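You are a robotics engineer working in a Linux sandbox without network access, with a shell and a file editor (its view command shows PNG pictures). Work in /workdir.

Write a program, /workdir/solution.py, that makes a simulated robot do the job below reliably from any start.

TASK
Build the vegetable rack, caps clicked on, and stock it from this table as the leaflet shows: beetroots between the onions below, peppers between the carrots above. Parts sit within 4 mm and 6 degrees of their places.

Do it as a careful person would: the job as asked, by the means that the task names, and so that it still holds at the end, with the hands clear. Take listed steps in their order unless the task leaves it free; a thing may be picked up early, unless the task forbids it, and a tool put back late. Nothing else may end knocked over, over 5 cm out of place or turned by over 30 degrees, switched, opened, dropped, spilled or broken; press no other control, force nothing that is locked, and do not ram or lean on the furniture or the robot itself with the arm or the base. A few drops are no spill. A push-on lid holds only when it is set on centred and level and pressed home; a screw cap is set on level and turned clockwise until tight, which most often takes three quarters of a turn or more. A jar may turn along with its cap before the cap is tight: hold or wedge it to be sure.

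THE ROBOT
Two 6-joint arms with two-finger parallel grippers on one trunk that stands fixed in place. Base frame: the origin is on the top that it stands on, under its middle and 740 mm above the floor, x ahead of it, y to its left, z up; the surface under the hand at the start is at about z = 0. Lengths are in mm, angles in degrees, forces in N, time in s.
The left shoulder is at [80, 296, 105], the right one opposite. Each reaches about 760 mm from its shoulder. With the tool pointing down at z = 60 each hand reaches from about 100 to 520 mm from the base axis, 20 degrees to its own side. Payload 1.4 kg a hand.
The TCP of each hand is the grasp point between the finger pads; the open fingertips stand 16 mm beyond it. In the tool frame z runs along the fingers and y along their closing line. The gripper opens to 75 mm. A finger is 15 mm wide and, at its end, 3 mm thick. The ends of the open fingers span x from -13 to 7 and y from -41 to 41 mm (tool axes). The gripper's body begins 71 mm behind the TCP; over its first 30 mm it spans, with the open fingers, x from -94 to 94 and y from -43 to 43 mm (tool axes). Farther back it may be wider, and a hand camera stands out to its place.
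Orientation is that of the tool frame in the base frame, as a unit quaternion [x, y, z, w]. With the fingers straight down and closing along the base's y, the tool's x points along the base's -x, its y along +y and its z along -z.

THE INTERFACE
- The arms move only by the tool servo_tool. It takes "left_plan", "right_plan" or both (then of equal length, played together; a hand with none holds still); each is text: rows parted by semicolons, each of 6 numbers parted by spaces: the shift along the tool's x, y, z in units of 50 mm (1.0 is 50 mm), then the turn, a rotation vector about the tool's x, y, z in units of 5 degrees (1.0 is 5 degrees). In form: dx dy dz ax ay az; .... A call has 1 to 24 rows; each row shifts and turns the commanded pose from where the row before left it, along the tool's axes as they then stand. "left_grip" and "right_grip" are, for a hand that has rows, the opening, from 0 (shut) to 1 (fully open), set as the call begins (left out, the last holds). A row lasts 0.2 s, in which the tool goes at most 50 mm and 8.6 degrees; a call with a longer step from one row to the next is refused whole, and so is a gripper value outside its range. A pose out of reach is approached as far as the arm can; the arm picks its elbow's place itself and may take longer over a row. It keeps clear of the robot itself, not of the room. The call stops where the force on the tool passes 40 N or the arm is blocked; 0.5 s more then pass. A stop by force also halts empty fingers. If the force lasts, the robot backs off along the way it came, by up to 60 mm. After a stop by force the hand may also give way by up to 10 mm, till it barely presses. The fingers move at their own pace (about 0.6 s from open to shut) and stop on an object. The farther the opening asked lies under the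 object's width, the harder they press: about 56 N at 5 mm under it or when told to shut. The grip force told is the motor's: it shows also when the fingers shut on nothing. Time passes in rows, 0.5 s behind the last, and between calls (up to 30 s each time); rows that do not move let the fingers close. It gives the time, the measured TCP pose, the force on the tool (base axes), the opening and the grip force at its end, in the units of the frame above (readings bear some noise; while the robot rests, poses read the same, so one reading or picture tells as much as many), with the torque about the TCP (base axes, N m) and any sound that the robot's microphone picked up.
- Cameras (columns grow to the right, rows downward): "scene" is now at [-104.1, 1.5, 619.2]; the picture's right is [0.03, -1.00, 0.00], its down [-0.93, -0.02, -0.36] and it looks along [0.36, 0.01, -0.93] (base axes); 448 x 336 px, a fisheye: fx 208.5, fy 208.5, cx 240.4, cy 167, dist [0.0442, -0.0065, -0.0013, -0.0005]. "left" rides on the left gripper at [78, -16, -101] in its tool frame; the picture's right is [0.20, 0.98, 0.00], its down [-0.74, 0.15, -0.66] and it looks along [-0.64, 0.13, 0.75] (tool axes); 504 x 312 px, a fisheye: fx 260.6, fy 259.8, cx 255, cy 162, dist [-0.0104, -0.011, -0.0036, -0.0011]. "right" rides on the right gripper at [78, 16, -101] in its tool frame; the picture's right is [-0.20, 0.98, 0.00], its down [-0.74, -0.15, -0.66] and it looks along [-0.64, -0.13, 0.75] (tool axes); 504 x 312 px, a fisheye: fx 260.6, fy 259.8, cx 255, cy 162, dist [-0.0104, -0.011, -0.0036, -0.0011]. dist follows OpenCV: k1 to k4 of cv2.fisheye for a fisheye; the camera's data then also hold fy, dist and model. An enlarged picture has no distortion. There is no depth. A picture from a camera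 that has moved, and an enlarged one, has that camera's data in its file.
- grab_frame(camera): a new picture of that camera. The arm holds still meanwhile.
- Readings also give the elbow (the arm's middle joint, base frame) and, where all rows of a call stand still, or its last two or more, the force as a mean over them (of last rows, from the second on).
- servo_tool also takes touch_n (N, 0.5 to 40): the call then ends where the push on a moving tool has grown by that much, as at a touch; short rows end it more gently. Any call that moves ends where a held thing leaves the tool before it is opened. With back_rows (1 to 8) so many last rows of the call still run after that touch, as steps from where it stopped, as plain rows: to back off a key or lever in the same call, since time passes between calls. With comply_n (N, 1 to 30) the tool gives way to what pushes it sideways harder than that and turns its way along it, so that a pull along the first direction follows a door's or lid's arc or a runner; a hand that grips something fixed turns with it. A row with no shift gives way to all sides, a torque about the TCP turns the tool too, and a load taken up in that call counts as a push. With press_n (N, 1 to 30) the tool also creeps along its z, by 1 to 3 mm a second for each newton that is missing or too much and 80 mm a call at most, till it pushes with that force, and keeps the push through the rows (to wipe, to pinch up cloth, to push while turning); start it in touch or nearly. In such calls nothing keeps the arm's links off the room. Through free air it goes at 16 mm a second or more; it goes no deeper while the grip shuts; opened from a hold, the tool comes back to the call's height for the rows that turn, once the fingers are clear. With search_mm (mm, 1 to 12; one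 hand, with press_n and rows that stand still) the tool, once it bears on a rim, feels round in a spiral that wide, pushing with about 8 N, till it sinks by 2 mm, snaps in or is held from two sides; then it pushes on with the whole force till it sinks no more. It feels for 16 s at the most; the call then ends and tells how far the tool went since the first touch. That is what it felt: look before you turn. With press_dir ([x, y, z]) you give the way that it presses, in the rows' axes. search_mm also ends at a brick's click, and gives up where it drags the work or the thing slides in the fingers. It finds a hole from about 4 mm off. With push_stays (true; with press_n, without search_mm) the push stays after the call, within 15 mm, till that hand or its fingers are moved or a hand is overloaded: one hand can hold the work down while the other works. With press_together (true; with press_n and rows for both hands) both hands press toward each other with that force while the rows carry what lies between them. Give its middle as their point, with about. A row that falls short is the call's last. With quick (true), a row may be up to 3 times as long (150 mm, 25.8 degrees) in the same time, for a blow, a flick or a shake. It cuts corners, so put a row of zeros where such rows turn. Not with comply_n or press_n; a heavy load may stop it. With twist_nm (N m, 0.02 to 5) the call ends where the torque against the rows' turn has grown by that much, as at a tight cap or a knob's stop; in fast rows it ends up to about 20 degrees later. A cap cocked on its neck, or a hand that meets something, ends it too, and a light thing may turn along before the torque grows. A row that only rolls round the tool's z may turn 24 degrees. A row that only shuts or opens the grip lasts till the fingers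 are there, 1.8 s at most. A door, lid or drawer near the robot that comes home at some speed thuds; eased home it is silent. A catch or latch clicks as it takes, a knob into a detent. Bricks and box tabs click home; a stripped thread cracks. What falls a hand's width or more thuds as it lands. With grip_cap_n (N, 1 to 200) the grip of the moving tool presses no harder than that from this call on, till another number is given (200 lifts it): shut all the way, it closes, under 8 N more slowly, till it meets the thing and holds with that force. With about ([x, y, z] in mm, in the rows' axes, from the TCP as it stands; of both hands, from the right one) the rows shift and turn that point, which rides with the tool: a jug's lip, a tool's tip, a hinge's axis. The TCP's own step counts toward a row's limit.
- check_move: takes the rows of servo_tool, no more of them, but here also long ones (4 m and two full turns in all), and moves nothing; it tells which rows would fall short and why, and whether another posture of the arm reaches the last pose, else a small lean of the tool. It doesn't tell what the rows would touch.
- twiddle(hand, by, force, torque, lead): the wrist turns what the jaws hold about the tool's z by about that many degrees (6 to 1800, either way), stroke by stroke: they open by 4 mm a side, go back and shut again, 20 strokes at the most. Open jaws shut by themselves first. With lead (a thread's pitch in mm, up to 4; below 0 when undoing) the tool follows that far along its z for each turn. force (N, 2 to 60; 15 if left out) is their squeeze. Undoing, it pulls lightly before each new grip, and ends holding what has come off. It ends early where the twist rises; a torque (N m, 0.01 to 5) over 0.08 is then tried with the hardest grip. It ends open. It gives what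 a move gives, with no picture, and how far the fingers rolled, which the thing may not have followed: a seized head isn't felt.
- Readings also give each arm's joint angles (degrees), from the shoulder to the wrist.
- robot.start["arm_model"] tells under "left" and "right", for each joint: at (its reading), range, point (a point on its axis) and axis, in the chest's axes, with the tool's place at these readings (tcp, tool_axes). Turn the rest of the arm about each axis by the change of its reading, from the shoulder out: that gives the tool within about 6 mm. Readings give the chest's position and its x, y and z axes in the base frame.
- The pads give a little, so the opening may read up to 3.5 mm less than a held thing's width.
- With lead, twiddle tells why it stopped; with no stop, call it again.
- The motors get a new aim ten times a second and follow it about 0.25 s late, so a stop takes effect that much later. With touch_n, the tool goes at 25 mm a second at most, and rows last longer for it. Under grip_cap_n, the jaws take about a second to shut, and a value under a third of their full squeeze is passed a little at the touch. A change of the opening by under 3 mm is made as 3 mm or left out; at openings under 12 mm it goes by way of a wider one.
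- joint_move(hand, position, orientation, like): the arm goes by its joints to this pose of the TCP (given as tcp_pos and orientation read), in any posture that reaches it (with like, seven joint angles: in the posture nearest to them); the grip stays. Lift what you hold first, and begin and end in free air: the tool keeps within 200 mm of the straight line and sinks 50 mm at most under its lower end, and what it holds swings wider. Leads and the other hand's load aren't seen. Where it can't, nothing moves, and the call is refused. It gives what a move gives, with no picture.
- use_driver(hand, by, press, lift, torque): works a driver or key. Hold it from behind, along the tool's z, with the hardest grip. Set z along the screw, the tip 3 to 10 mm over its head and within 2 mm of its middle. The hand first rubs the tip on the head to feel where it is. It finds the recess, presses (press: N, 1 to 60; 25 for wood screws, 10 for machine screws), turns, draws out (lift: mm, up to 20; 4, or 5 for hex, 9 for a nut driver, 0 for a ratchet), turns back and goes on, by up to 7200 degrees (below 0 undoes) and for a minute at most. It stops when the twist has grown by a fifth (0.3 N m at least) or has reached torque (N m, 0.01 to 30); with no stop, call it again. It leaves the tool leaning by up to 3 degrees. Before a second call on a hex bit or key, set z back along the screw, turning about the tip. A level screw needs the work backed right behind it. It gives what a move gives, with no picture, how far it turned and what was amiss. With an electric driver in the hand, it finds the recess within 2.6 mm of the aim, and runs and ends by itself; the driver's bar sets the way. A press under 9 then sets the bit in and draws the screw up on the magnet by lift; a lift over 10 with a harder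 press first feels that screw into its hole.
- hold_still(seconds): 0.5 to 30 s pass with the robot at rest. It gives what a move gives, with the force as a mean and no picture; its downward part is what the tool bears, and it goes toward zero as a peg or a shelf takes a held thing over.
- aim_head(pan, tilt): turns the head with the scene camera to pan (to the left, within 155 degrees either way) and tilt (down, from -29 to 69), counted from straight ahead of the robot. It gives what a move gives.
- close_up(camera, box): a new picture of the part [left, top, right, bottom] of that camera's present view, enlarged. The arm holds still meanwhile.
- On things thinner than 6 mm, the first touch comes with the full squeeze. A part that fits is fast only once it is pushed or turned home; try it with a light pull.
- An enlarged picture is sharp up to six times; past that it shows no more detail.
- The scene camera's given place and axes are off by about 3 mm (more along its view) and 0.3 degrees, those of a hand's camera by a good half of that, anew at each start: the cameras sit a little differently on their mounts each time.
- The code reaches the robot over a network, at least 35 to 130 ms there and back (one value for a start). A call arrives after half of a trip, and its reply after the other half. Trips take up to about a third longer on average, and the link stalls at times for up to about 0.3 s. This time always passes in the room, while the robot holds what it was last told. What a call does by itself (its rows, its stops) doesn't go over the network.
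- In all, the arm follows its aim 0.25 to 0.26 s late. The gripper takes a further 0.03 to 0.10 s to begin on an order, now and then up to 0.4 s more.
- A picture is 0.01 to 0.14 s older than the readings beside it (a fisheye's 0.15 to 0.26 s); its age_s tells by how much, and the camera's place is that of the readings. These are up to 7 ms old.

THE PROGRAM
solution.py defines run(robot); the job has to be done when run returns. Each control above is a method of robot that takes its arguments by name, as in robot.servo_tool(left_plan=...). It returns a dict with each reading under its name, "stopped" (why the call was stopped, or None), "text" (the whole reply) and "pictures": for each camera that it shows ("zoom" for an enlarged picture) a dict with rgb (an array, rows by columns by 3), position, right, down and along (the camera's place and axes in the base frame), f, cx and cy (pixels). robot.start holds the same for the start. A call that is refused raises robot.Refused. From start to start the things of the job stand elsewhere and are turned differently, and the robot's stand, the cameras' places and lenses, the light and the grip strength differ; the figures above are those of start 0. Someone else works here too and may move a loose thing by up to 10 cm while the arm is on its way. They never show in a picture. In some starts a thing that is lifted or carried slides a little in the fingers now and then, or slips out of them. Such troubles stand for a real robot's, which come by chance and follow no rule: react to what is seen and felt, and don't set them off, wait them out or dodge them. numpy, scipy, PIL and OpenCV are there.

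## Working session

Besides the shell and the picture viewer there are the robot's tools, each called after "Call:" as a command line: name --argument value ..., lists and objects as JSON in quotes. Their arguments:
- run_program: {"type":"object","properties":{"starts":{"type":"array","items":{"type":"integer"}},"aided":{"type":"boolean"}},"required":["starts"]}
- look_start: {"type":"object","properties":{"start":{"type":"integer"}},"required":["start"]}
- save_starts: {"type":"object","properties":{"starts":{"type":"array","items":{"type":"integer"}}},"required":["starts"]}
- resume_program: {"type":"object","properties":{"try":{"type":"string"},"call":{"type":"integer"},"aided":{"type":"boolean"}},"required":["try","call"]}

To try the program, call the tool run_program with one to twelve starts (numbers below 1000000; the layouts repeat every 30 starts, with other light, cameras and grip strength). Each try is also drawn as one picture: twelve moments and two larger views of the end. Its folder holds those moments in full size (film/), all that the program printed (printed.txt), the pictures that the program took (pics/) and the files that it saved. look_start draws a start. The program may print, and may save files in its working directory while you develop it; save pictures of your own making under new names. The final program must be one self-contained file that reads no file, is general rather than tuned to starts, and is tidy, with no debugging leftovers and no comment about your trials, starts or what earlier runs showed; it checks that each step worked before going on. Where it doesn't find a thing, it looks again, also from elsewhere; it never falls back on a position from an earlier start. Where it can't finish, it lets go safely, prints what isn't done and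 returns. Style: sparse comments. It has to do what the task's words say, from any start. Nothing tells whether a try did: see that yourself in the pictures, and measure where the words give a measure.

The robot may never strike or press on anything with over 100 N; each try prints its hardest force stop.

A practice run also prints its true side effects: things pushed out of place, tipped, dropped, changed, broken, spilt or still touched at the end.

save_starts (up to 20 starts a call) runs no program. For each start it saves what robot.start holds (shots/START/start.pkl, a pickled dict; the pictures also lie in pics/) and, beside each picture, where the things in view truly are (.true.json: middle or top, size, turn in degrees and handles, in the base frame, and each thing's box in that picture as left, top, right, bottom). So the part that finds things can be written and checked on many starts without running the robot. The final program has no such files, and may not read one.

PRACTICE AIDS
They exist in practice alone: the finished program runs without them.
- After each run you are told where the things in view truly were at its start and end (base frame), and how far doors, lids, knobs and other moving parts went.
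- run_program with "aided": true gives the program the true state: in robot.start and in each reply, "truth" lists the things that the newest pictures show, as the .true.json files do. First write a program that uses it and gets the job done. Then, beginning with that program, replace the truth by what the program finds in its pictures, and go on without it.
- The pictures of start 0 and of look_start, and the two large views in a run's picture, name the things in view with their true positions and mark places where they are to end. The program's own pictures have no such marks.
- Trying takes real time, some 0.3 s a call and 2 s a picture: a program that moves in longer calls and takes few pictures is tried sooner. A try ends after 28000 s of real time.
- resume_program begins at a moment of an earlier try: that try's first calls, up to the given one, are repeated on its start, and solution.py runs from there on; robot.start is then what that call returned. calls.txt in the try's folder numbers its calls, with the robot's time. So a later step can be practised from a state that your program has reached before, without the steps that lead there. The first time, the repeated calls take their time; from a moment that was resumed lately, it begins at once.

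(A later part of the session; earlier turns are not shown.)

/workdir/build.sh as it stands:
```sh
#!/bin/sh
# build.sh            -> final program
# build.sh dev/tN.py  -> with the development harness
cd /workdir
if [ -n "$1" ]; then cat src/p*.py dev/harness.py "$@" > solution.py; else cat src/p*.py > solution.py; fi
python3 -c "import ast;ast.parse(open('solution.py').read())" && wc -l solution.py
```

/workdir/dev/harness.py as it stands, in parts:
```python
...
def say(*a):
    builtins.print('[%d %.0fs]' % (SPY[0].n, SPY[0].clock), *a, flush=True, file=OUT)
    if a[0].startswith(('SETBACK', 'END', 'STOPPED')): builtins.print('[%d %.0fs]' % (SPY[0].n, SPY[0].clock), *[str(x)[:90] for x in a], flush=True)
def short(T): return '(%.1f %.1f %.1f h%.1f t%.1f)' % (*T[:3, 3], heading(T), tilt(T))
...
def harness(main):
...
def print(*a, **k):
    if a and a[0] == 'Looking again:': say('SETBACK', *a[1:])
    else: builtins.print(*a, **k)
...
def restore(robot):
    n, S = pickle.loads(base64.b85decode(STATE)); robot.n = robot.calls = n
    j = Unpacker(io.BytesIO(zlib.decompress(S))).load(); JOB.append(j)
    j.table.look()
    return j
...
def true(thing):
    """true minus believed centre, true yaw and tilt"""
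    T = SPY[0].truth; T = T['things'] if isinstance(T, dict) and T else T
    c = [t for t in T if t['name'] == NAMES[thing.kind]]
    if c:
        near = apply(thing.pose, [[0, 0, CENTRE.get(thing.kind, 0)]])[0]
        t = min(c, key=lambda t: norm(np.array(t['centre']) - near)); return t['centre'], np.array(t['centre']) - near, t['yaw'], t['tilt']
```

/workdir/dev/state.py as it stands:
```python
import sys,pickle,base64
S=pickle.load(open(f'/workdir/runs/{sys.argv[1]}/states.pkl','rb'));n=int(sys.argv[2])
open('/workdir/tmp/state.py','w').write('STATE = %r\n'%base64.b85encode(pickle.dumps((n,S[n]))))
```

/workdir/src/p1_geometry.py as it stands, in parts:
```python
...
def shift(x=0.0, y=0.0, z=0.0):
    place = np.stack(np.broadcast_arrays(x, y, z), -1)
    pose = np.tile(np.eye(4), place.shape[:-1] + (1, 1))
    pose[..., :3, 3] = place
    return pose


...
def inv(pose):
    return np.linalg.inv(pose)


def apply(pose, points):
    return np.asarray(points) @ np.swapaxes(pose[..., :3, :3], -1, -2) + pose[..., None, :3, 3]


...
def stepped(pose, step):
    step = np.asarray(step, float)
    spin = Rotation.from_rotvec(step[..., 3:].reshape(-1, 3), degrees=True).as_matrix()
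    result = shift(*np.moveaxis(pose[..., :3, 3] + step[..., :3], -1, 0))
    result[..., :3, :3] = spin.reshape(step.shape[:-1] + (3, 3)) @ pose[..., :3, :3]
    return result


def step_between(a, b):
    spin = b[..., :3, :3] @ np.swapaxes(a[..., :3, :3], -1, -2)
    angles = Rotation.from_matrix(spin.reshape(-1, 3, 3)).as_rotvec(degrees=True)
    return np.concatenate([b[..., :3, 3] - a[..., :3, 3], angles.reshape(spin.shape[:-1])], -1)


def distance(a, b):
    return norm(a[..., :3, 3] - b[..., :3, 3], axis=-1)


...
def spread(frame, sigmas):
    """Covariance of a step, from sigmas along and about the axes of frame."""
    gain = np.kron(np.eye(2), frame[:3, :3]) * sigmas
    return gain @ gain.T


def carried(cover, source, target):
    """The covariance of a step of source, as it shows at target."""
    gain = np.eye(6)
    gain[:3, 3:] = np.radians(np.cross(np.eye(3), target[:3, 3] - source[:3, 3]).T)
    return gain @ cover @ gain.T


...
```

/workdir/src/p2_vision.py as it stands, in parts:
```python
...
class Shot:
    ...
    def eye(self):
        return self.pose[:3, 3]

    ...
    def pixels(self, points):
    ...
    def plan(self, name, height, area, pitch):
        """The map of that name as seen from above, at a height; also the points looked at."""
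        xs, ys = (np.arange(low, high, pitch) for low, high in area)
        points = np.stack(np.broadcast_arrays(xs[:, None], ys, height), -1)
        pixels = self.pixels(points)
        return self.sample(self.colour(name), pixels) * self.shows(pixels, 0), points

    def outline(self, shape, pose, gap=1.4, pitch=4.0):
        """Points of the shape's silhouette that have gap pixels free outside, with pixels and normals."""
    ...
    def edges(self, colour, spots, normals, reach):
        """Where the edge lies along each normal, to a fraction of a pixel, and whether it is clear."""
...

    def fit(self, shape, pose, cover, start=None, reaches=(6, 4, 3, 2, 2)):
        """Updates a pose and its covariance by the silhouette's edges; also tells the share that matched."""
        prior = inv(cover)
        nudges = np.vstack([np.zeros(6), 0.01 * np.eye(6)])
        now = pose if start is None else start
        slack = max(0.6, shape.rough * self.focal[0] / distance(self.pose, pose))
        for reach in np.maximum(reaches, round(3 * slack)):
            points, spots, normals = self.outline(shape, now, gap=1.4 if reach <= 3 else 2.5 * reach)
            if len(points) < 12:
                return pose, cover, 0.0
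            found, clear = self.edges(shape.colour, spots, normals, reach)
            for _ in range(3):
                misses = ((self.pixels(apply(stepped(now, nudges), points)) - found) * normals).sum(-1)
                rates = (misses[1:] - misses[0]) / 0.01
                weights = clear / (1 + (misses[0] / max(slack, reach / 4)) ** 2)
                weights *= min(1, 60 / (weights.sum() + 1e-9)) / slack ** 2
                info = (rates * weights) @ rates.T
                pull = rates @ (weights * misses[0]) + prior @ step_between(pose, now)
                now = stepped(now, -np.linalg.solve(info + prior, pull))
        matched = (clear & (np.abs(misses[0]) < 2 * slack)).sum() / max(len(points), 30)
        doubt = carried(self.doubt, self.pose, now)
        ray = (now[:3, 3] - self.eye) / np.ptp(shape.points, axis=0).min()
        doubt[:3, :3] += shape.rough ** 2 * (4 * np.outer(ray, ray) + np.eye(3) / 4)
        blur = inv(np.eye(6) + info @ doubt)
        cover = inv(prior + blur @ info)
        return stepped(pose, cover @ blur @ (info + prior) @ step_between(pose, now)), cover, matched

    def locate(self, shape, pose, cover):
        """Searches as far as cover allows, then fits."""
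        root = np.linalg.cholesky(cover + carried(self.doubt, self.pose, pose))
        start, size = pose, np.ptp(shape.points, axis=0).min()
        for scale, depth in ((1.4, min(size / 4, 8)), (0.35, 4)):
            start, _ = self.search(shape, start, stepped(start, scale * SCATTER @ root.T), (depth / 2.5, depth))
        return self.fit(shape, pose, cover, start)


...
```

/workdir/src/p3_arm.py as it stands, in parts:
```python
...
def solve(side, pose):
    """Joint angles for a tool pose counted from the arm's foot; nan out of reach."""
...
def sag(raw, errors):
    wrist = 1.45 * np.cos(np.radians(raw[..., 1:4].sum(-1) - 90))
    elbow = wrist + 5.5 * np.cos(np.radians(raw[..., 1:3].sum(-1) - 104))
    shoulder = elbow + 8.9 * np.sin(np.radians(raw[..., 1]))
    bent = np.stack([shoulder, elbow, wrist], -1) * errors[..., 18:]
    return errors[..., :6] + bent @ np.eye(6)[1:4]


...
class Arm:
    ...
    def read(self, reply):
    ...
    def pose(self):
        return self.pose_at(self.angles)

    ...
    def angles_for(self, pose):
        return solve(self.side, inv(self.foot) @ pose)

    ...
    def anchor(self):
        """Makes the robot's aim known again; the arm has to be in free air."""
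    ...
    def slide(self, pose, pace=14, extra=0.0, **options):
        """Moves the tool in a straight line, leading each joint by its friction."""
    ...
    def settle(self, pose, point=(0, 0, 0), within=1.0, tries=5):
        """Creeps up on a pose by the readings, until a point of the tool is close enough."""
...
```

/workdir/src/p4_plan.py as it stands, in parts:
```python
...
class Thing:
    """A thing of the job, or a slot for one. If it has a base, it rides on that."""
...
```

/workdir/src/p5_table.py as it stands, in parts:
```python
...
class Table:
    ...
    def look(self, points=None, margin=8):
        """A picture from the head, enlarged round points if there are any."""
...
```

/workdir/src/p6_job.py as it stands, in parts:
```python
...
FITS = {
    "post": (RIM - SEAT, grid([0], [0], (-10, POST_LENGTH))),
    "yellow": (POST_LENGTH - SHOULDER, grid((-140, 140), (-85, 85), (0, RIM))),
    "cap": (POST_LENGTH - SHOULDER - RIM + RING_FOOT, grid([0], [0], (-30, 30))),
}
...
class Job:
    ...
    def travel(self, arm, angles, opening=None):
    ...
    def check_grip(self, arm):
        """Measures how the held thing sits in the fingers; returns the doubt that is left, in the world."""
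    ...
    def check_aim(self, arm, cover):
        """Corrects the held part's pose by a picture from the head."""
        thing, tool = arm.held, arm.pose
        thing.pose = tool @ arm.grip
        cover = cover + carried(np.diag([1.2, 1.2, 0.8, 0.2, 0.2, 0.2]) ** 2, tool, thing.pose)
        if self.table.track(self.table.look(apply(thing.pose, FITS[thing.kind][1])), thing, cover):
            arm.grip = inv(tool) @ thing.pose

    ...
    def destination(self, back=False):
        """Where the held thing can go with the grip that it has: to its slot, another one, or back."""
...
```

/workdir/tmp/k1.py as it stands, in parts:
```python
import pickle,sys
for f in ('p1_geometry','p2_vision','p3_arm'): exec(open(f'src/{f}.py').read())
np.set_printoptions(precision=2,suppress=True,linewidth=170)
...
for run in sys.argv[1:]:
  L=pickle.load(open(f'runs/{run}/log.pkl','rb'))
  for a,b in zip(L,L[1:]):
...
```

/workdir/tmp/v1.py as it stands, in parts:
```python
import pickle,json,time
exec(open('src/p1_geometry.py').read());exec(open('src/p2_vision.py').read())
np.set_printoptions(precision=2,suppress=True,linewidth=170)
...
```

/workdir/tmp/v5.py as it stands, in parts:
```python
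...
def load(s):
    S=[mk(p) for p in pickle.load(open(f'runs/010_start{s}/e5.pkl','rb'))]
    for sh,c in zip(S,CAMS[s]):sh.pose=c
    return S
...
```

```bash
cd /workdir && python3 - <<'EOF'
import re
s=open('src/p2_vision.py').read()
a=s.index('    def fit(self, shape, pose, cover')
b=s.index('    def locate(self')
new='''    def fit(self, shape, pose, cover, start=None, reaches=(6, 4, 3, 2, 2)):
        """Updates a pose and its covariance by the silhouette's edges; also tells the share that matched."""
        prior = inv(cover)
        nudges = np.vstack([np.zeros(6), 0.01 * np.eye(6)])
        now, swell = pose if start is None else start, np.zeros(3)
        slack = max(0.6, shape.rough * self.focal[0] / distance(self.pose, pose))
        for reach in np.maximum(reaches, round(3 * slack)):
            points, spots, normals = self.outline(shape, now, gap=1.4 if reach <= 3 else 2.5 * reach)
            if len(points) < 12:
                return pose, cover, 0.0
            found, clear = self.edges(shape.colour, spots, normals, reach)
            # All edges may seem a little too far out, more so at one end: three more unknowns.
            ways = 0.6 * slack * np.c_[np.ones(len(spots)), 2 * (spots - spots.mean(0)) / np.ptp(spots, axis=0).max()].T
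            for _ in range(3):
                misses = ((self.pixels(apply(stepped(now, nudges), points)) - found) * normals).sum(-1)
                rates, misses = np.vstack([(misses[1:] - misses[0]) / 0.01, ways]), misses[0] + swell @ ways
                weights = clear / (1 + (misses / max(slack, reach / 4)) ** 2)
                weights *= min(1, 60 / (weights.sum() + 1e-9)) / slack ** 2
                info = (rates * weights) @ rates.T + np.diag([0] * 6 + [1] * 3)
                pull = rates @ (weights * misses) + np.r_[prior @ step_between(pose, now), swell]
                change = -np.linalg.solve(info + np.pad(prior, (0, 3)), pull)
                now, swell = stepped(now, change[:6]), swell + change[6:]
        matched = (clear & (np.abs(misses) < 2 * slack)).sum() / max(len(points), 30)
        info = info[:6, :6] - info[:6, 6:] @ np.linalg.solve(info[6:, 6:], info[6:, :6])
        doubt = carried(self.doubt, self.pose, now) + np.diag([shape.rough ** 2 / 4] * 3 + [0] * 3)
        blur = inv(np.eye(6) + info @ doubt)
        cover = inv(prior + blur @ info)
        return stepped(pose, cover @ blur @ (info + prior) @ step_between(pose, now)), cover, matched

'''
open('src/p2_vision.py','w').write(s[:a]+new+s[b:])
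EOF
cat > dev/t5.py <<'EOF'
def main(robot):
    j=restore(robot); arm=j.plan.arm
    slot,place=j.destination()
    j.travel(arm, arm.angles_for(shift(z=64) @ place.tool))
    goal=place.pose; home=arm.angles
    j.check_grip(arm)
    over=shift(z=55)@goal
    cover=carried(spread(arm.pose,(2,.7,2,.5,.5,.5)),arm.pose,arm.pose@arm.grip)
    arm.slide(over@inv(arm.grip),8); arm.settle(over@inv(arm.grip),arm.grip[:3,3],.8)
    j.check_aim(arm,cover)
    for off in ((0,0),(4,0),(0,4),(-5,0),(0,-6),(4,4)):
        o=shift(*off)@over
        arm.slide(o@inv(arm.grip),8); arm.settle(o@inv(arm.grip),arm.grip[:3,3],.8)
        j.table.look(apply(o,FITS['post'][1])); say('OFF',off,short(arm.pose@arm.grip),true(Thing('post',arm.pose@arm.grip)),true(j.table.green))
        down=(arm.aim[:3,:3].T@[0,0,-1.]).tolist()
        r=robot.servo_tool(left_plan='0 0 0 0 0 0;0 0 0 0 0 0',press_n=8,search_mm=6,press_dir=down)
        now=arm.read(r); say('TEXT',r['text'][:700])
        j.table.look(apply(o,FITS['post'][1])); say('AFTER',short(arm.pose@arm.grip),true(Thing('post',arm.pose@arm.grip)),true(j.table.green))
        arm.aim=now; arm.adrift=True
        arm.slide(shift(z=12)@arm.pose,8)
        arm.slide(shift(z=goal[2,3]+75-(arm.pose@arm.grip)[2,3])@arm.pose,8)
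        arm.anchor()
run=harness(main)
EOF
python3 dev/state.py 018_start0 272 && ./build.sh tmp/state.py dev/t5.py
```

```text
1970 solution.py
```

Call:
resume_program --try "018_start0" --call 272 --aided true

```text
start 0: the program ran to its end; ended at 634 s after 78 calls; force stops 0; side effects: vr post2 is still touched; picture: runs/019_start0/film.png
truly, at the start (base frame, mm): green basket middle [290.0, -85.0, 31.0], turned -92.0 degrees; yellow basket middle [326.0, 189.0, 31.0], turned 2.0 degrees; rack post middle [225.0, 350.0, 101.0], turned -91.0 degrees; rack post middle [285.0, 348.0, 101.0], turned -91.0 degrees; rack post middle [345.0, 347.0, 101.0], turned -91.0 degrees; rack post middle [405.0, 345.0, 101.0], turned -91.0 degrees; red onion middle [243.0, -306.0, 29.0], turned -94.0 degrees; red onion middle [340.0, -387.0, 29.0], turned 66.0 degrees; red onion middle [328.0, -470.0, 29.0], turned 106.0 degrees; red onion middle [429.0, -401.0, 29.0], turned -174.0 degrees; beetroot middle [237.0, -384.0, 27.0], turned -55.0 degrees; beetroot middle [444.0, -317.0, 27.0], turned 145.0 degrees; green pepper middle [228.0, -470.0, 42.0], turned -15.0 degrees; green pepper middle [344.0, -310.0, 42.0], turned 25.0 degrees; carrot middle [419.0, -58.0, 14.0], turned -90.0 degrees; carrot middle [479.0, -50.0, 14.0], turned 87.0 degrees
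truly, at the end (base frame, mm): green basket middle [309.0, -87.0, 31.0], turned -86.0 degrees; yellow basket middle [326.0, 189.0, 31.0], turned 2.0 degrees; rack post middle [368.0, -210.0, 107.0], turned 174.0 degrees; rack post middle [268.0, -217.0, 107.0], turned -146.0 degrees; rack post middle [340.0, 50.0, 183.0], turned -146.0 degrees; rack post middle [250.0, 35.0, 107.0], turned -146.0 degrees; red onion middle [243.0, -306.0, 29.0], turned -94.0 degrees; red onion middle [340.0, -387.0, 29.0], turned 66.0 degrees; red onion middle [328.0, -470.0, 29.0], turned 106.0 degrees; red onion middle [429.0, -401.0, 29.0], turned -174.0 degrees; beetroot middle [237.0, -384.0, 27.0], turned -55.0 degrees; beetroot middle [444.0, -317.0, 27.0], turned 145.0 degrees; green pepper middle [228.0, -470.0, 42.0], turned -15.0 degrees; green pepper middle [344.0, -310.0, 42.0], turned 25.0 degrees; carrot middle [419.0, -58.0, 14.0], turned -90.0 degrees; carrot middle [479.0, -50.0, 14.0], turned 87.0 degrees
[315 543s] STOPPED stopped in row 2 (left hand): it sank and bears again, or is held from two sides; the comm
[350 634s] END real 335s
```

```bash
cd /workdir && grep -v "settle\|slide" runs/019_start0/log.txt | cut -c1-900
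```

```text
[273 0s]    route left 2 0.1s
[276 447s]    fit post cam504 m1.00 (347.2 39.0 75.5 h-42.9 t0.6) moved [ 2.1 -1.6  1.5 -0.6 -0.8  0. ] sd [0.7 0.6 0.8 0.3 0.5 1.5]
[283 455s]    fit post cam448 m1.00 (349.2 38.1 68.2 h-42.7 t0.3) moved [ 2.5 -1.1  2.  -0.  -0.2  0. ] sd [1.2 0.4 1.5 0.1 0.4 0.5]
[283 455s]    aim (349.2 38.1 68.2 h-42.7 t0.3) TRUE ([347.0, 39.0, 163.0], array([-1.8,  1. , -0.2]), -143.0, 0)
[290 463s] OFF (0, 0) (346.2 40.2 66.8 h-42.7 t0.1) ([344.0, 41.0, 162.0], array([-2.2,  0.9,  0.2]), -143.0, 0) ([290.0, -84.0, 31.0], array([0.3, 1.1, 0. ]), -93.0, 0)
[291 484s] TEXT clock: 484.1
left_tcp_pos: [343.1, 37.6, 151.8]
left_orientation: [0.34, 0.916, -0.086, 0.194]
left_ft_force: [-4.5, 3.3, 5.8]
left_mean force: [-1.83, 0.7, 6.9]
left_moment: [0.26, 0.25, -0.01]
left_opening: 13.7
left_grasp_force: 56.0
left_joint angles: [42.3, 12.1, 0.0, 85.9, 57.5, 89.1, 1.7]
left_elbow: [116.1, 249.0, 363.1]
right_tcp_pos: [289.1, -204.3, 609.3]
right_orientation: [-0.083, 0.446, 0.184, 0.872]
right_ft_force: [0.8, -0.3, 0.8]
right_mean force: [-0.04, -0.04, 0.05]
right_moment: [0.0, 0.03, 0.04]
right_opening: 49.5
right_grasp_force: 0.0
right_joint angles: [22.2, -37.2, 0.0, 92.8, -1.6, 89.8, 1.5]
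right_elbow: [-68.9, -353.0, 315.0]
left joints allow a turn about the to
[292 484s] AFTER (351.6 37.2 10.5 h-42.4 t2.0) ([345.0, 41.0, 107.0], array([-4.2,  1.6,  1.5]), -143.0, 0) ([290.0, -84.0, 31.0], array([0.3, 1.1, 0. ]), -93.0, 0)
[302 500s] OFF (4, 0) (345.5 44.5 64.9 h-42.7 t1.4) ([344.0, 45.0, 159.0], array([-3.1,  2.2, -0.9]), -144.0, 4) ([306.0, -83.0, 73.0], array([16.3,  2.1, 42. ]), -83.0, 5)
[303 521s] TEXT clock: 521.4
left_tcp_pos: [341.8, 40.5, 152.5]
left_orientation: [0.342, 0.915, -0.086, 0.198]
left_ft_force: [-0.4, -0.8, 6.3]
left_mean force: [0.13, 0.78, 7.05]
left_moment: [0.27, 0.09, 0.11]
left_opening: 13.7
left_grasp_force: 55.3
left_joint angles: [42.1, 11.1, 0.0, 87.1, 56.9, 89.2, 1.3]
left_elbow: [111.9, 253.1, 363.9]
right_tcp_pos: [289.1, -204.3, 609.4]
right_orientation: [-0.083, 0.446, 0.184, 0.872]
right_ft_force: [-0.4, -0.5, -0.1]
right_mean force: [0.0, -0.05, 0.02]
right_moment: [0.0, -0.01, 0.01]
right_opening: 49.5
right_grasp_force: 0.0
right_joint angles: [22.2, -37.3, 0.0, 92.8, -1.6, 89.8, 1.5]
right_elbow: [-68.9, -353.0, 315.0]
left joints allow a turn about the
[304 521s] AFTER (351.6 39.9 11.2 h-42.6 t2.4) ([345.0, 44.0, 107.0], array([-3.5,  1.6,  0.9]), -144.0, 1) ([307.0, -87.0, 31.0], array([17.3, -1.9,  0. ]), -85.0, 0)
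[314 535s] OFF (0, 4) (345.6 42.3 68.9 h-42.9 t0.1) ([343.0, 45.0, 164.0], array([-2.4,  2.6,  0.1]), -144.0, 2) ([307.0, -87.0, 31.0], array([17.3, -1.9,  0. ]), -85.0, 0)
[315 543s] STOPPED stopped in row 2 (left hand): it sank and bears again, or is held from two sides; the commanded pose is now the measured one
[315 543s] TEXT clock: 542.8
left_tcp_pos: [348.5, 34.6, 179.0]
left_orientation: [0.342, 0.917, -0.082, 0.189]
left_ft_force: [-1.2, 0.7, 0.2]
left_mean force: [0.21, -0.18, 9.48]
left_moment: [-0.08, -0.1, 0.0]
left_opening: 13.3
left_grasp_force: 55.8
left_joint angles: [42.1, 15.3, 0.0, 75.4, 65.6, 89.2, 1.3]
left_elbow: [126.9, 239.9, 360.1]
right_tcp_pos: [289.0, -204.1, 609.4]
right_orientation: [-0.083, 0.445, 0.185, 0.872]
right_ft_force: [-0.1, -0.1, 0.3]
right_mean force: [0.07, -0.05, 0.02]
right_moment: [0.0, 0.02, 0.01]
right_opening: 49.5
right_grasp_force: 0.0
right_joint angles: [22.3, -37.3, 0.0, 92.8, -1.7, 89.8, 1.5]
right_elbow: [-68.9, -353.0, 315.0]
left joints allow a turn about the 
[316 543s] AFTER (355.9 35.9 37.8 h-42.6 t1.2) ([350.0, 40.0, 133.0], array([-4.2,  3. ,  0.2]), -145.0, 4) ([307.0, -87.0, 31.0], array([17.3, -1.9,  0. ]), -85.0, 0)
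[324 553s] OFF (-5, 0) (340.5 39.1 66.5 h-42.7 t0.2) ([337.0, 43.0, 162.0], array([-3.8,  3.8,  0.5]), -145.0, 5) ([307.0, -87.0, 31.0], array([17.3, -1.9,  0. ]), -85.0, 0)
[325 571s] TEXT clock: 571.4
left_tcp_pos: [334.2, 30.9, 201.5]
left_orientation: [0.342, 0.904, -0.095, 0.238]
left_ft_force: [2.5, 0.6, 16.3]
left_mean force: [-0.25, 0.5, 11.66]
left_moment: [0.38, 0.19, -0.05]
left_opening: 13.3
left_grasp_force: 56.0
left_joint angles: [44.6, 8.7, 0.0, 79.9, 61.7, 91.0, 2.9]
left_elbow: [103.1, 258.1, 366.1]
right_tcp_pos: [289.0, -203.9, 609.2]
right_orientation: [-0.083, 0.446, 0.185, 0.872]
right_ft_force: [-0.1, -0.9, -0.7]
right_mean force: [0.25, -0.51, 0.38]
right_moment: [0.0, 0.04, 0.0]
right_opening: 49.5
right_grasp_force: 0.0
right_joint angles: [22.3, -37.3, 0.0, 92.8, -1.7, 89.8, 1.5]
right_elbow: [-68.9, -353.0, 315.0]
left joints allow a turn about the 
[326 571s] AFTER (353.8 23.9 61.1 h-43.0 t7.3) ([340.0, 37.0, 157.0], array([-3.9,  6.4,  1.7]), -146.0, 1) ([308.0, -87.0, 31.0], array([18.3, -1.9,  0. ]), -85.0, 0)
[333 579s] OFF (0, -6) (345.4 32.5 67.9 h-43.0 t0.1) ([340.0, 37.0, 163.0], array([-5.3,  4.6,  0.1]), -146.0, 8) ([308.0, -87.0, 31.0], array([18.3, -1.9,  0. ]), -85.0, 0)
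[334 600s] TEXT clock: 600.4
left_tcp_pos: [334.3, 33.0, 139.6]
left_orientation: [0.346, 0.918, -0.083, 0.175]
left_ft_force: [0.2, 0.3, 5.7]
left_mean force: [1.63, -1.68, 5.98]
left_moment: [0.23, 0.19, -0.02]
left_opening: 13.3
left_grasp_force: 56.8
left_joint angles: [43.5, 13.3, 0.0, 86.6, 57.8, 89.1, 2.5]
left_elbow: [118.9, 244.2, 362.0]
right_tcp_pos: [289.0, -203.9, 609.1]
right_orientation: [-0.083, 0.446, 0.185, 0.872]
right_ft_force: [0.0, -0.7, 0.1]
right_mean force: [0.2, -0.37, 0.13]
right_moment: [-0.01, 0.02, 0.02]
right_opening: 49.5
right_grasp_force: 0.0
right_joint angles: [22.4, -37.3, 0.0, 92.8, -1.7, 89.8, 1.5]
right_elbow: [-68.9, -353.0, 315.0]
left joints allow a turn about the 
[335 600s] AFTER (338.8 36.0 -1.4 h-43.0 t0.4) ([333.0, 41.0, 95.0], array([-6.5,  4.9,  1.4]), -146.0, 8) ([308.0, -87.0, 31.0], array([18.3, -1.9,  0. ]), -85.0, 0)
[345 615s] OFF (4, 4) (349.1 43.0 67.4 h-42.7 t0.0) ([343.0, 47.0, 163.0], array([-6.1,  4. ,  0.6]), -146.0, 8) ([309.0, -87.0, 31.0], array([19.3, -1.9,  0. ]), -86.0, 0)
[346 627s] TEXT clock: 627.3
left_tcp_pos: [339.7, 43.9, 140.2]
left_orientation: [0.344, 0.918, -0.08, 0.179]
left_ft_force: [2.4, -2.6, 5.4]
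left_mean force: [3.61, -3.64, 5.71]
left_moment: [0.22, 0.18, -0.01]
left_opening: 13.3
left_grasp_force: 55.9
left_joint angles: [41.9, 12.2, 0.0, 88.1, 57.1, 88.9, 1.0]
left_elbow: [116.0, 249.1, 362.9]
right_tcp_pos: [289.0, -203.9, 609.1]
right_orientation: [-0.083, 0.446, 0.185, 0.872]
right_ft_force: [0.7, -0.2, 0.1]
right_mean force: [0.13, -0.34, 0.16]
right_moment: [-0.02, 0.0, 0.03]
right_opening: 49.5
right_grasp_force: 0.0
right_joint angles: [22.4, -37.3, 0.0, 92.8, -1.7, 89.9, 1.5]
right_elbow: [-68.9, -353.0, 315.0]
left joints allow a turn about the 
[347 627s] AFTER (345.0 46.7 -1.2 h-42.8 t0.1) ([338.0, 51.0, 95.0], array([-6.9,  4.3,  1.2]), -146.0, 8) ([309.0, -87.0, 31.0], array([19.3, -1.9,  0. ]), -86.0, 0)
[350 634s] END real 335s
```

```bash
cd /workdir && cat > tmp/fr.py <<'EOF'
import pickle,sys,glob
for f in ('p1_geometry','p2_vision','p3_arm','p4_plan'): exec(open(f'src/{f}.py').read())
np.set_printoptions(precision=2,suppress=True,linewidth=170)
import cv2
for run in sys.argv[1:]:
  L=pickle.load(open(f'runs/{run}/log.pkl','rb'))
  for k,name in enumerate(('left','right')):
    side=1-2*k;foot=shift(60,300*side);rows=[];prev=None
    for i,(n,fn,kw,r,aims) in enumerate(L[:-1]):
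        if fn!='servo_tool' or name+'_plan' not in kw or r['stopped']: continue
        T=shift(*r[name+'_tcp_pos']);T[:3,:3]=Rotation.from_quat(r[name+'_orientation']).as_matrix()
        raw=solve(side,inv(foot)@T); aim=solve(side,inv(foot)@L[i+1][4][k]); 
        P=np.array([[float(v) for v in row.split()] for row in kw[name+'_plan'].split(';')])*np.repeat([50,5],3)
        A=L[i+1][4][k].copy();seq=[A]
        for p in P[::-1]: A=A@inv(stepped(np.eye(4),p));seq.append(A)
        Q=solve(side,inv(foot)@np.array(seq[::-1]))
        if prev is not None: rows.append((raw,aim-raw,raw-prev,Q[-1]-Q[max(len(Q)*2//3-1,0)],r[name+'_opening'],r[name+'_grasp_force']))
        prev=raw
    if not rows: continue
    raw,lag,mv,last=[np.array([r[j] for r in rows]) for j in range(4)];gf=np.array([r[5] for r in rows])
    print(run,name,len(rows))
    for j in range(6):
        o=''
        for s in (1,-1):
            for lo,hi in ((.3,1.5),(1.5,8),(8,400)):
                m=(s*mv[:,j]>lo)&(s*mv[:,j]<=hi)&(s*last[:,j]>0)
                if m.sum()>3:o+=' | %+d %4.1f n%3d %5.2f sd%.2f'%(s,lo,m.sum(),np.median(lag[m,j]),1.48*np.median(abs(lag[m,j]-np.median(lag[m,j]))))
        print(' J%d'%(j+1),o)
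    for j in (1,2,3):
        m=(abs(mv[:,j])>.8)&(np.sign(last[:,j])==np.sign(mv[:,j]))&(abs(lag[:,j])<1.5)&(gf<5)
        e=np.zeros(21);e[17+j]=1;tq=sag(raw,e)[:,j];sg=np.sign(mv[:,j])
        X=np.c_[np.ones(len(tq)),tq,sg,sg*abs(tq)][m];c=np.linalg.lstsq(X,lag[m,j],rcond=None)[0];print('   J%d fit'%(j+1),c,'res %.2f'%np.std(X@c-lag[m,j]),'tq',tq[m].min().round(1),tq[m].max().round(1))
EOF
python3 tmp/fr.py 018_start0 018_start2
```

```text
018_start0 left 303
 J1  | +1  0.3 n  9  0.40 sd0.07 | +1  1.5 n  9  0.35 sd0.12 | +1  8.0 n 19  0.28 sd0.13 | -1  0.3 n 18 -0.20 sd0.07 | -1  1.5 n 12 -0.17 sd0.21 | -1  8.0 n 15 -0.32 sd0.42
 J2  | +1  0.3 n 26  0.50 sd0.34 | +1  1.5 n 29  0.47 sd0.29 | +1  8.0 n 17  0.46 sd0.19 | -1  0.3 n 30 -0.88 sd0.42 | -1  1.5 n 27  0.11 sd1.36 | -1  8.0 n 18 -0.39 sd0.29
 J3  | +1  0.3 n 35  0.21 sd0.42 | +1  1.5 n 59  0.54 sd0.49 | +1  8.0 n 18  0.48 sd0.22 | -1  0.3 n 36 -0.58 sd0.50 | -1  1.5 n 28 -0.72 sd0.40 | -1  8.0 n 29 -0.81 sd0.31
 J4  | +1  0.3 n 43  0.37 sd0.38 | +1  1.5 n 27  0.69 sd0.30 | +1  8.0 n 21  0.56 sd0.26 | -1  0.3 n 27 -0.20 sd0.38 | -1  1.5 n 57 -0.52 sd0.45 | -1  8.0 n 14 -0.45 sd0.44
 J5  | +1  0.3 n 26  0.29 sd0.18 | +1  1.5 n 18  0.44 sd0.31 | +1  8.0 n  5  0.62 sd0.36 | -1  0.3 n 31 -0.20 sd0.17 | -1  1.5 n 19 -0.25 sd0.16 | -1  8.0 n  9 -0.47 sd0.49
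 J6  | +1  0.3 n 16  0.37 sd0.14 | +1  1.5 n  6  0.15 sd0.42 | +1  8.0 n  9  0.51 sd0.15 | -1  0.3 n 23 -0.28 sd0.16 | -1  1.5 n  7 -0.38 sd0.15 | -1  8.0 n 10 -0.39 sd0.18
   J2 fit [ 0.06 -0.04  0.16  0.06] res 0.22 tq -1.5 10.1
   J3 fit [-0.79  0.14  0.24  0.03] res 0.27 tq 4.7 6.7
   J4 fit [0.03 0.1  0.35 0.17] res 0.30 tq 0.0 1.4
018_start0 right 37
 J1  | +1  1.5 n  5  0.16 sd0.04 | +1  8.0 n  6  0.27 sd0.22 | -1  1.5 n  5 -0.09 sd0.09 | -1  8.0 n  7 -0.10 sd0.08
 J2  | +1  1.5 n  5  0.83 sd0.26 | +1  8.0 n  7  0.74 sd0.21 | -1  1.5 n  8 -0.71 sd0.24 | -1  8.0 n  5 -0.34 sd0.13
 J3  | +1  1.5 n 10 -0.03 sd0.40 | +1  8.0 n  7  0.31 sd0.33 | -1  1.5 n  4 -0.74 sd0.22 | -1  8.0 n  8 -0.99 sd0.39
 J4  | +1  1.5 n  4  0.54 sd0.09 | +1  8.0 n  8  0.45 sd0.43 | -1  1.5 n  8 -0.16 sd0.25 | -1  8.0 n  7 -0.24 sd0.30
 J5  | +1  1.5 n  7  0.57 sd0.23 | -1  1.5 n  5 -0.43 sd0.04 | -1  8.0 n  6 -0.58 sd0.06
 J6  | +1  8.0 n  7  0.41 sd0.23 | -1  8.0 n 10 -0.40 sd0.12
   J2 fit [ 0.17 -0.01  0.25  0.05] res 0.22 tq -0.7 12.0
   J3 fit [-1.09  0.13  1.61 -0.22] res 0.37 tq 4.7 6.3
   J4 fit [0.19 0.09 0.14 0.37] res 0.27 tq -0.1 1.4
018_start2 left 1
 J1 
 J2 
 J3 
 J4 
 J5 
 J6 
   J2 fit [-0.06  0.04  0.06  0.04] res 0.00 tq -0.7 -0.7
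   J3 fit [0. 0. 0. 0.] res 0.00 tq 4.8 4.8
   J4 fit [-0.11 -0.12  0.11  0.12] res 0.00 tq 1.2 1.2
018_start2 right 207
 J1  | +1  0.3 n 18  0.31 sd0.21 | +1  1.5 n  4  0.26 sd0.15 | +1  8.0 n 20 -0.01 sd0.24 | -1  0.3 n 18  0.13 sd0.15 | -1  1.5 n  4 -0.01 sd0.25 | -1  8.0 n 17 -0.14 sd0.16
 J2  | +1  0.3 n 16  0.42 sd0.32 | +1  1.5 n 21  0.64 sd0.49 | +1  8.0 n 19  0.61 sd0.36 | -1  0.3 n 32 -0.31 sd0.17 | -1  1.5 n 16 -0.26 sd0.32 | -1  8.0 n 19 -0.34 sd0.19
 J3  | +1  0.3 n 12  0.27 sd0.20 | +1  1.5 n 47  0.70 sd0.33 | +1  8.0 n 17  0.47 sd0.24 | -1  0.3 n 12 -0.58 sd0.19 | -1  1.5 n 14 -0.52 sd0.49 | -1  8.0 n 25 -0.60 sd0.28
 J4  | +1  0.3 n 12  0.08 sd0.20 | +1  1.5 n 11  0.15 sd0.20 | +1  8.0 n 27  0.21 sd0.28 | -1  0.3 n 14 -0.75 sd0.21 | -1  1.5 n 38 -0.51 sd0.31 | -1  8.0 n 15 -0.58 sd0.20
 J5  | +1  0.3 n 30  0.16 sd0.31 | +1  1.5 n 10  0.25 sd0.10 | +1  8.0 n  5  0.87 sd0.77 | -1  0.3 n 29 -0.18 sd0.28 | -1  1.5 n 14 -0.34 sd0.39 | -1  8.0 n  4 -0.39 sd0.20
 J6  | +1  0.3 n 11  0.29 sd0.19 | +1  1.5 n  8  0.29 sd0.32 | +1  8.0 n 10  0.19 sd0.30 | -1  0.3 n 15 -0.01 sd0.17 | -1  1.5 n 10 -0.18 sd0.42 | -1  8.0 n 12 -0.49 sd0.21
   J2 fit [0.05 0.01 0.19 0.06] res 0.23 tq -1.5 10.1
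   J3 fit [ 1.4  -0.26 -0.59  0.18] res 0.25 tq 4.4 6.7
   J4 fit [ 0.06 -0.2   0.19  0.21] res 0.23 tq -0.2 1.4
```

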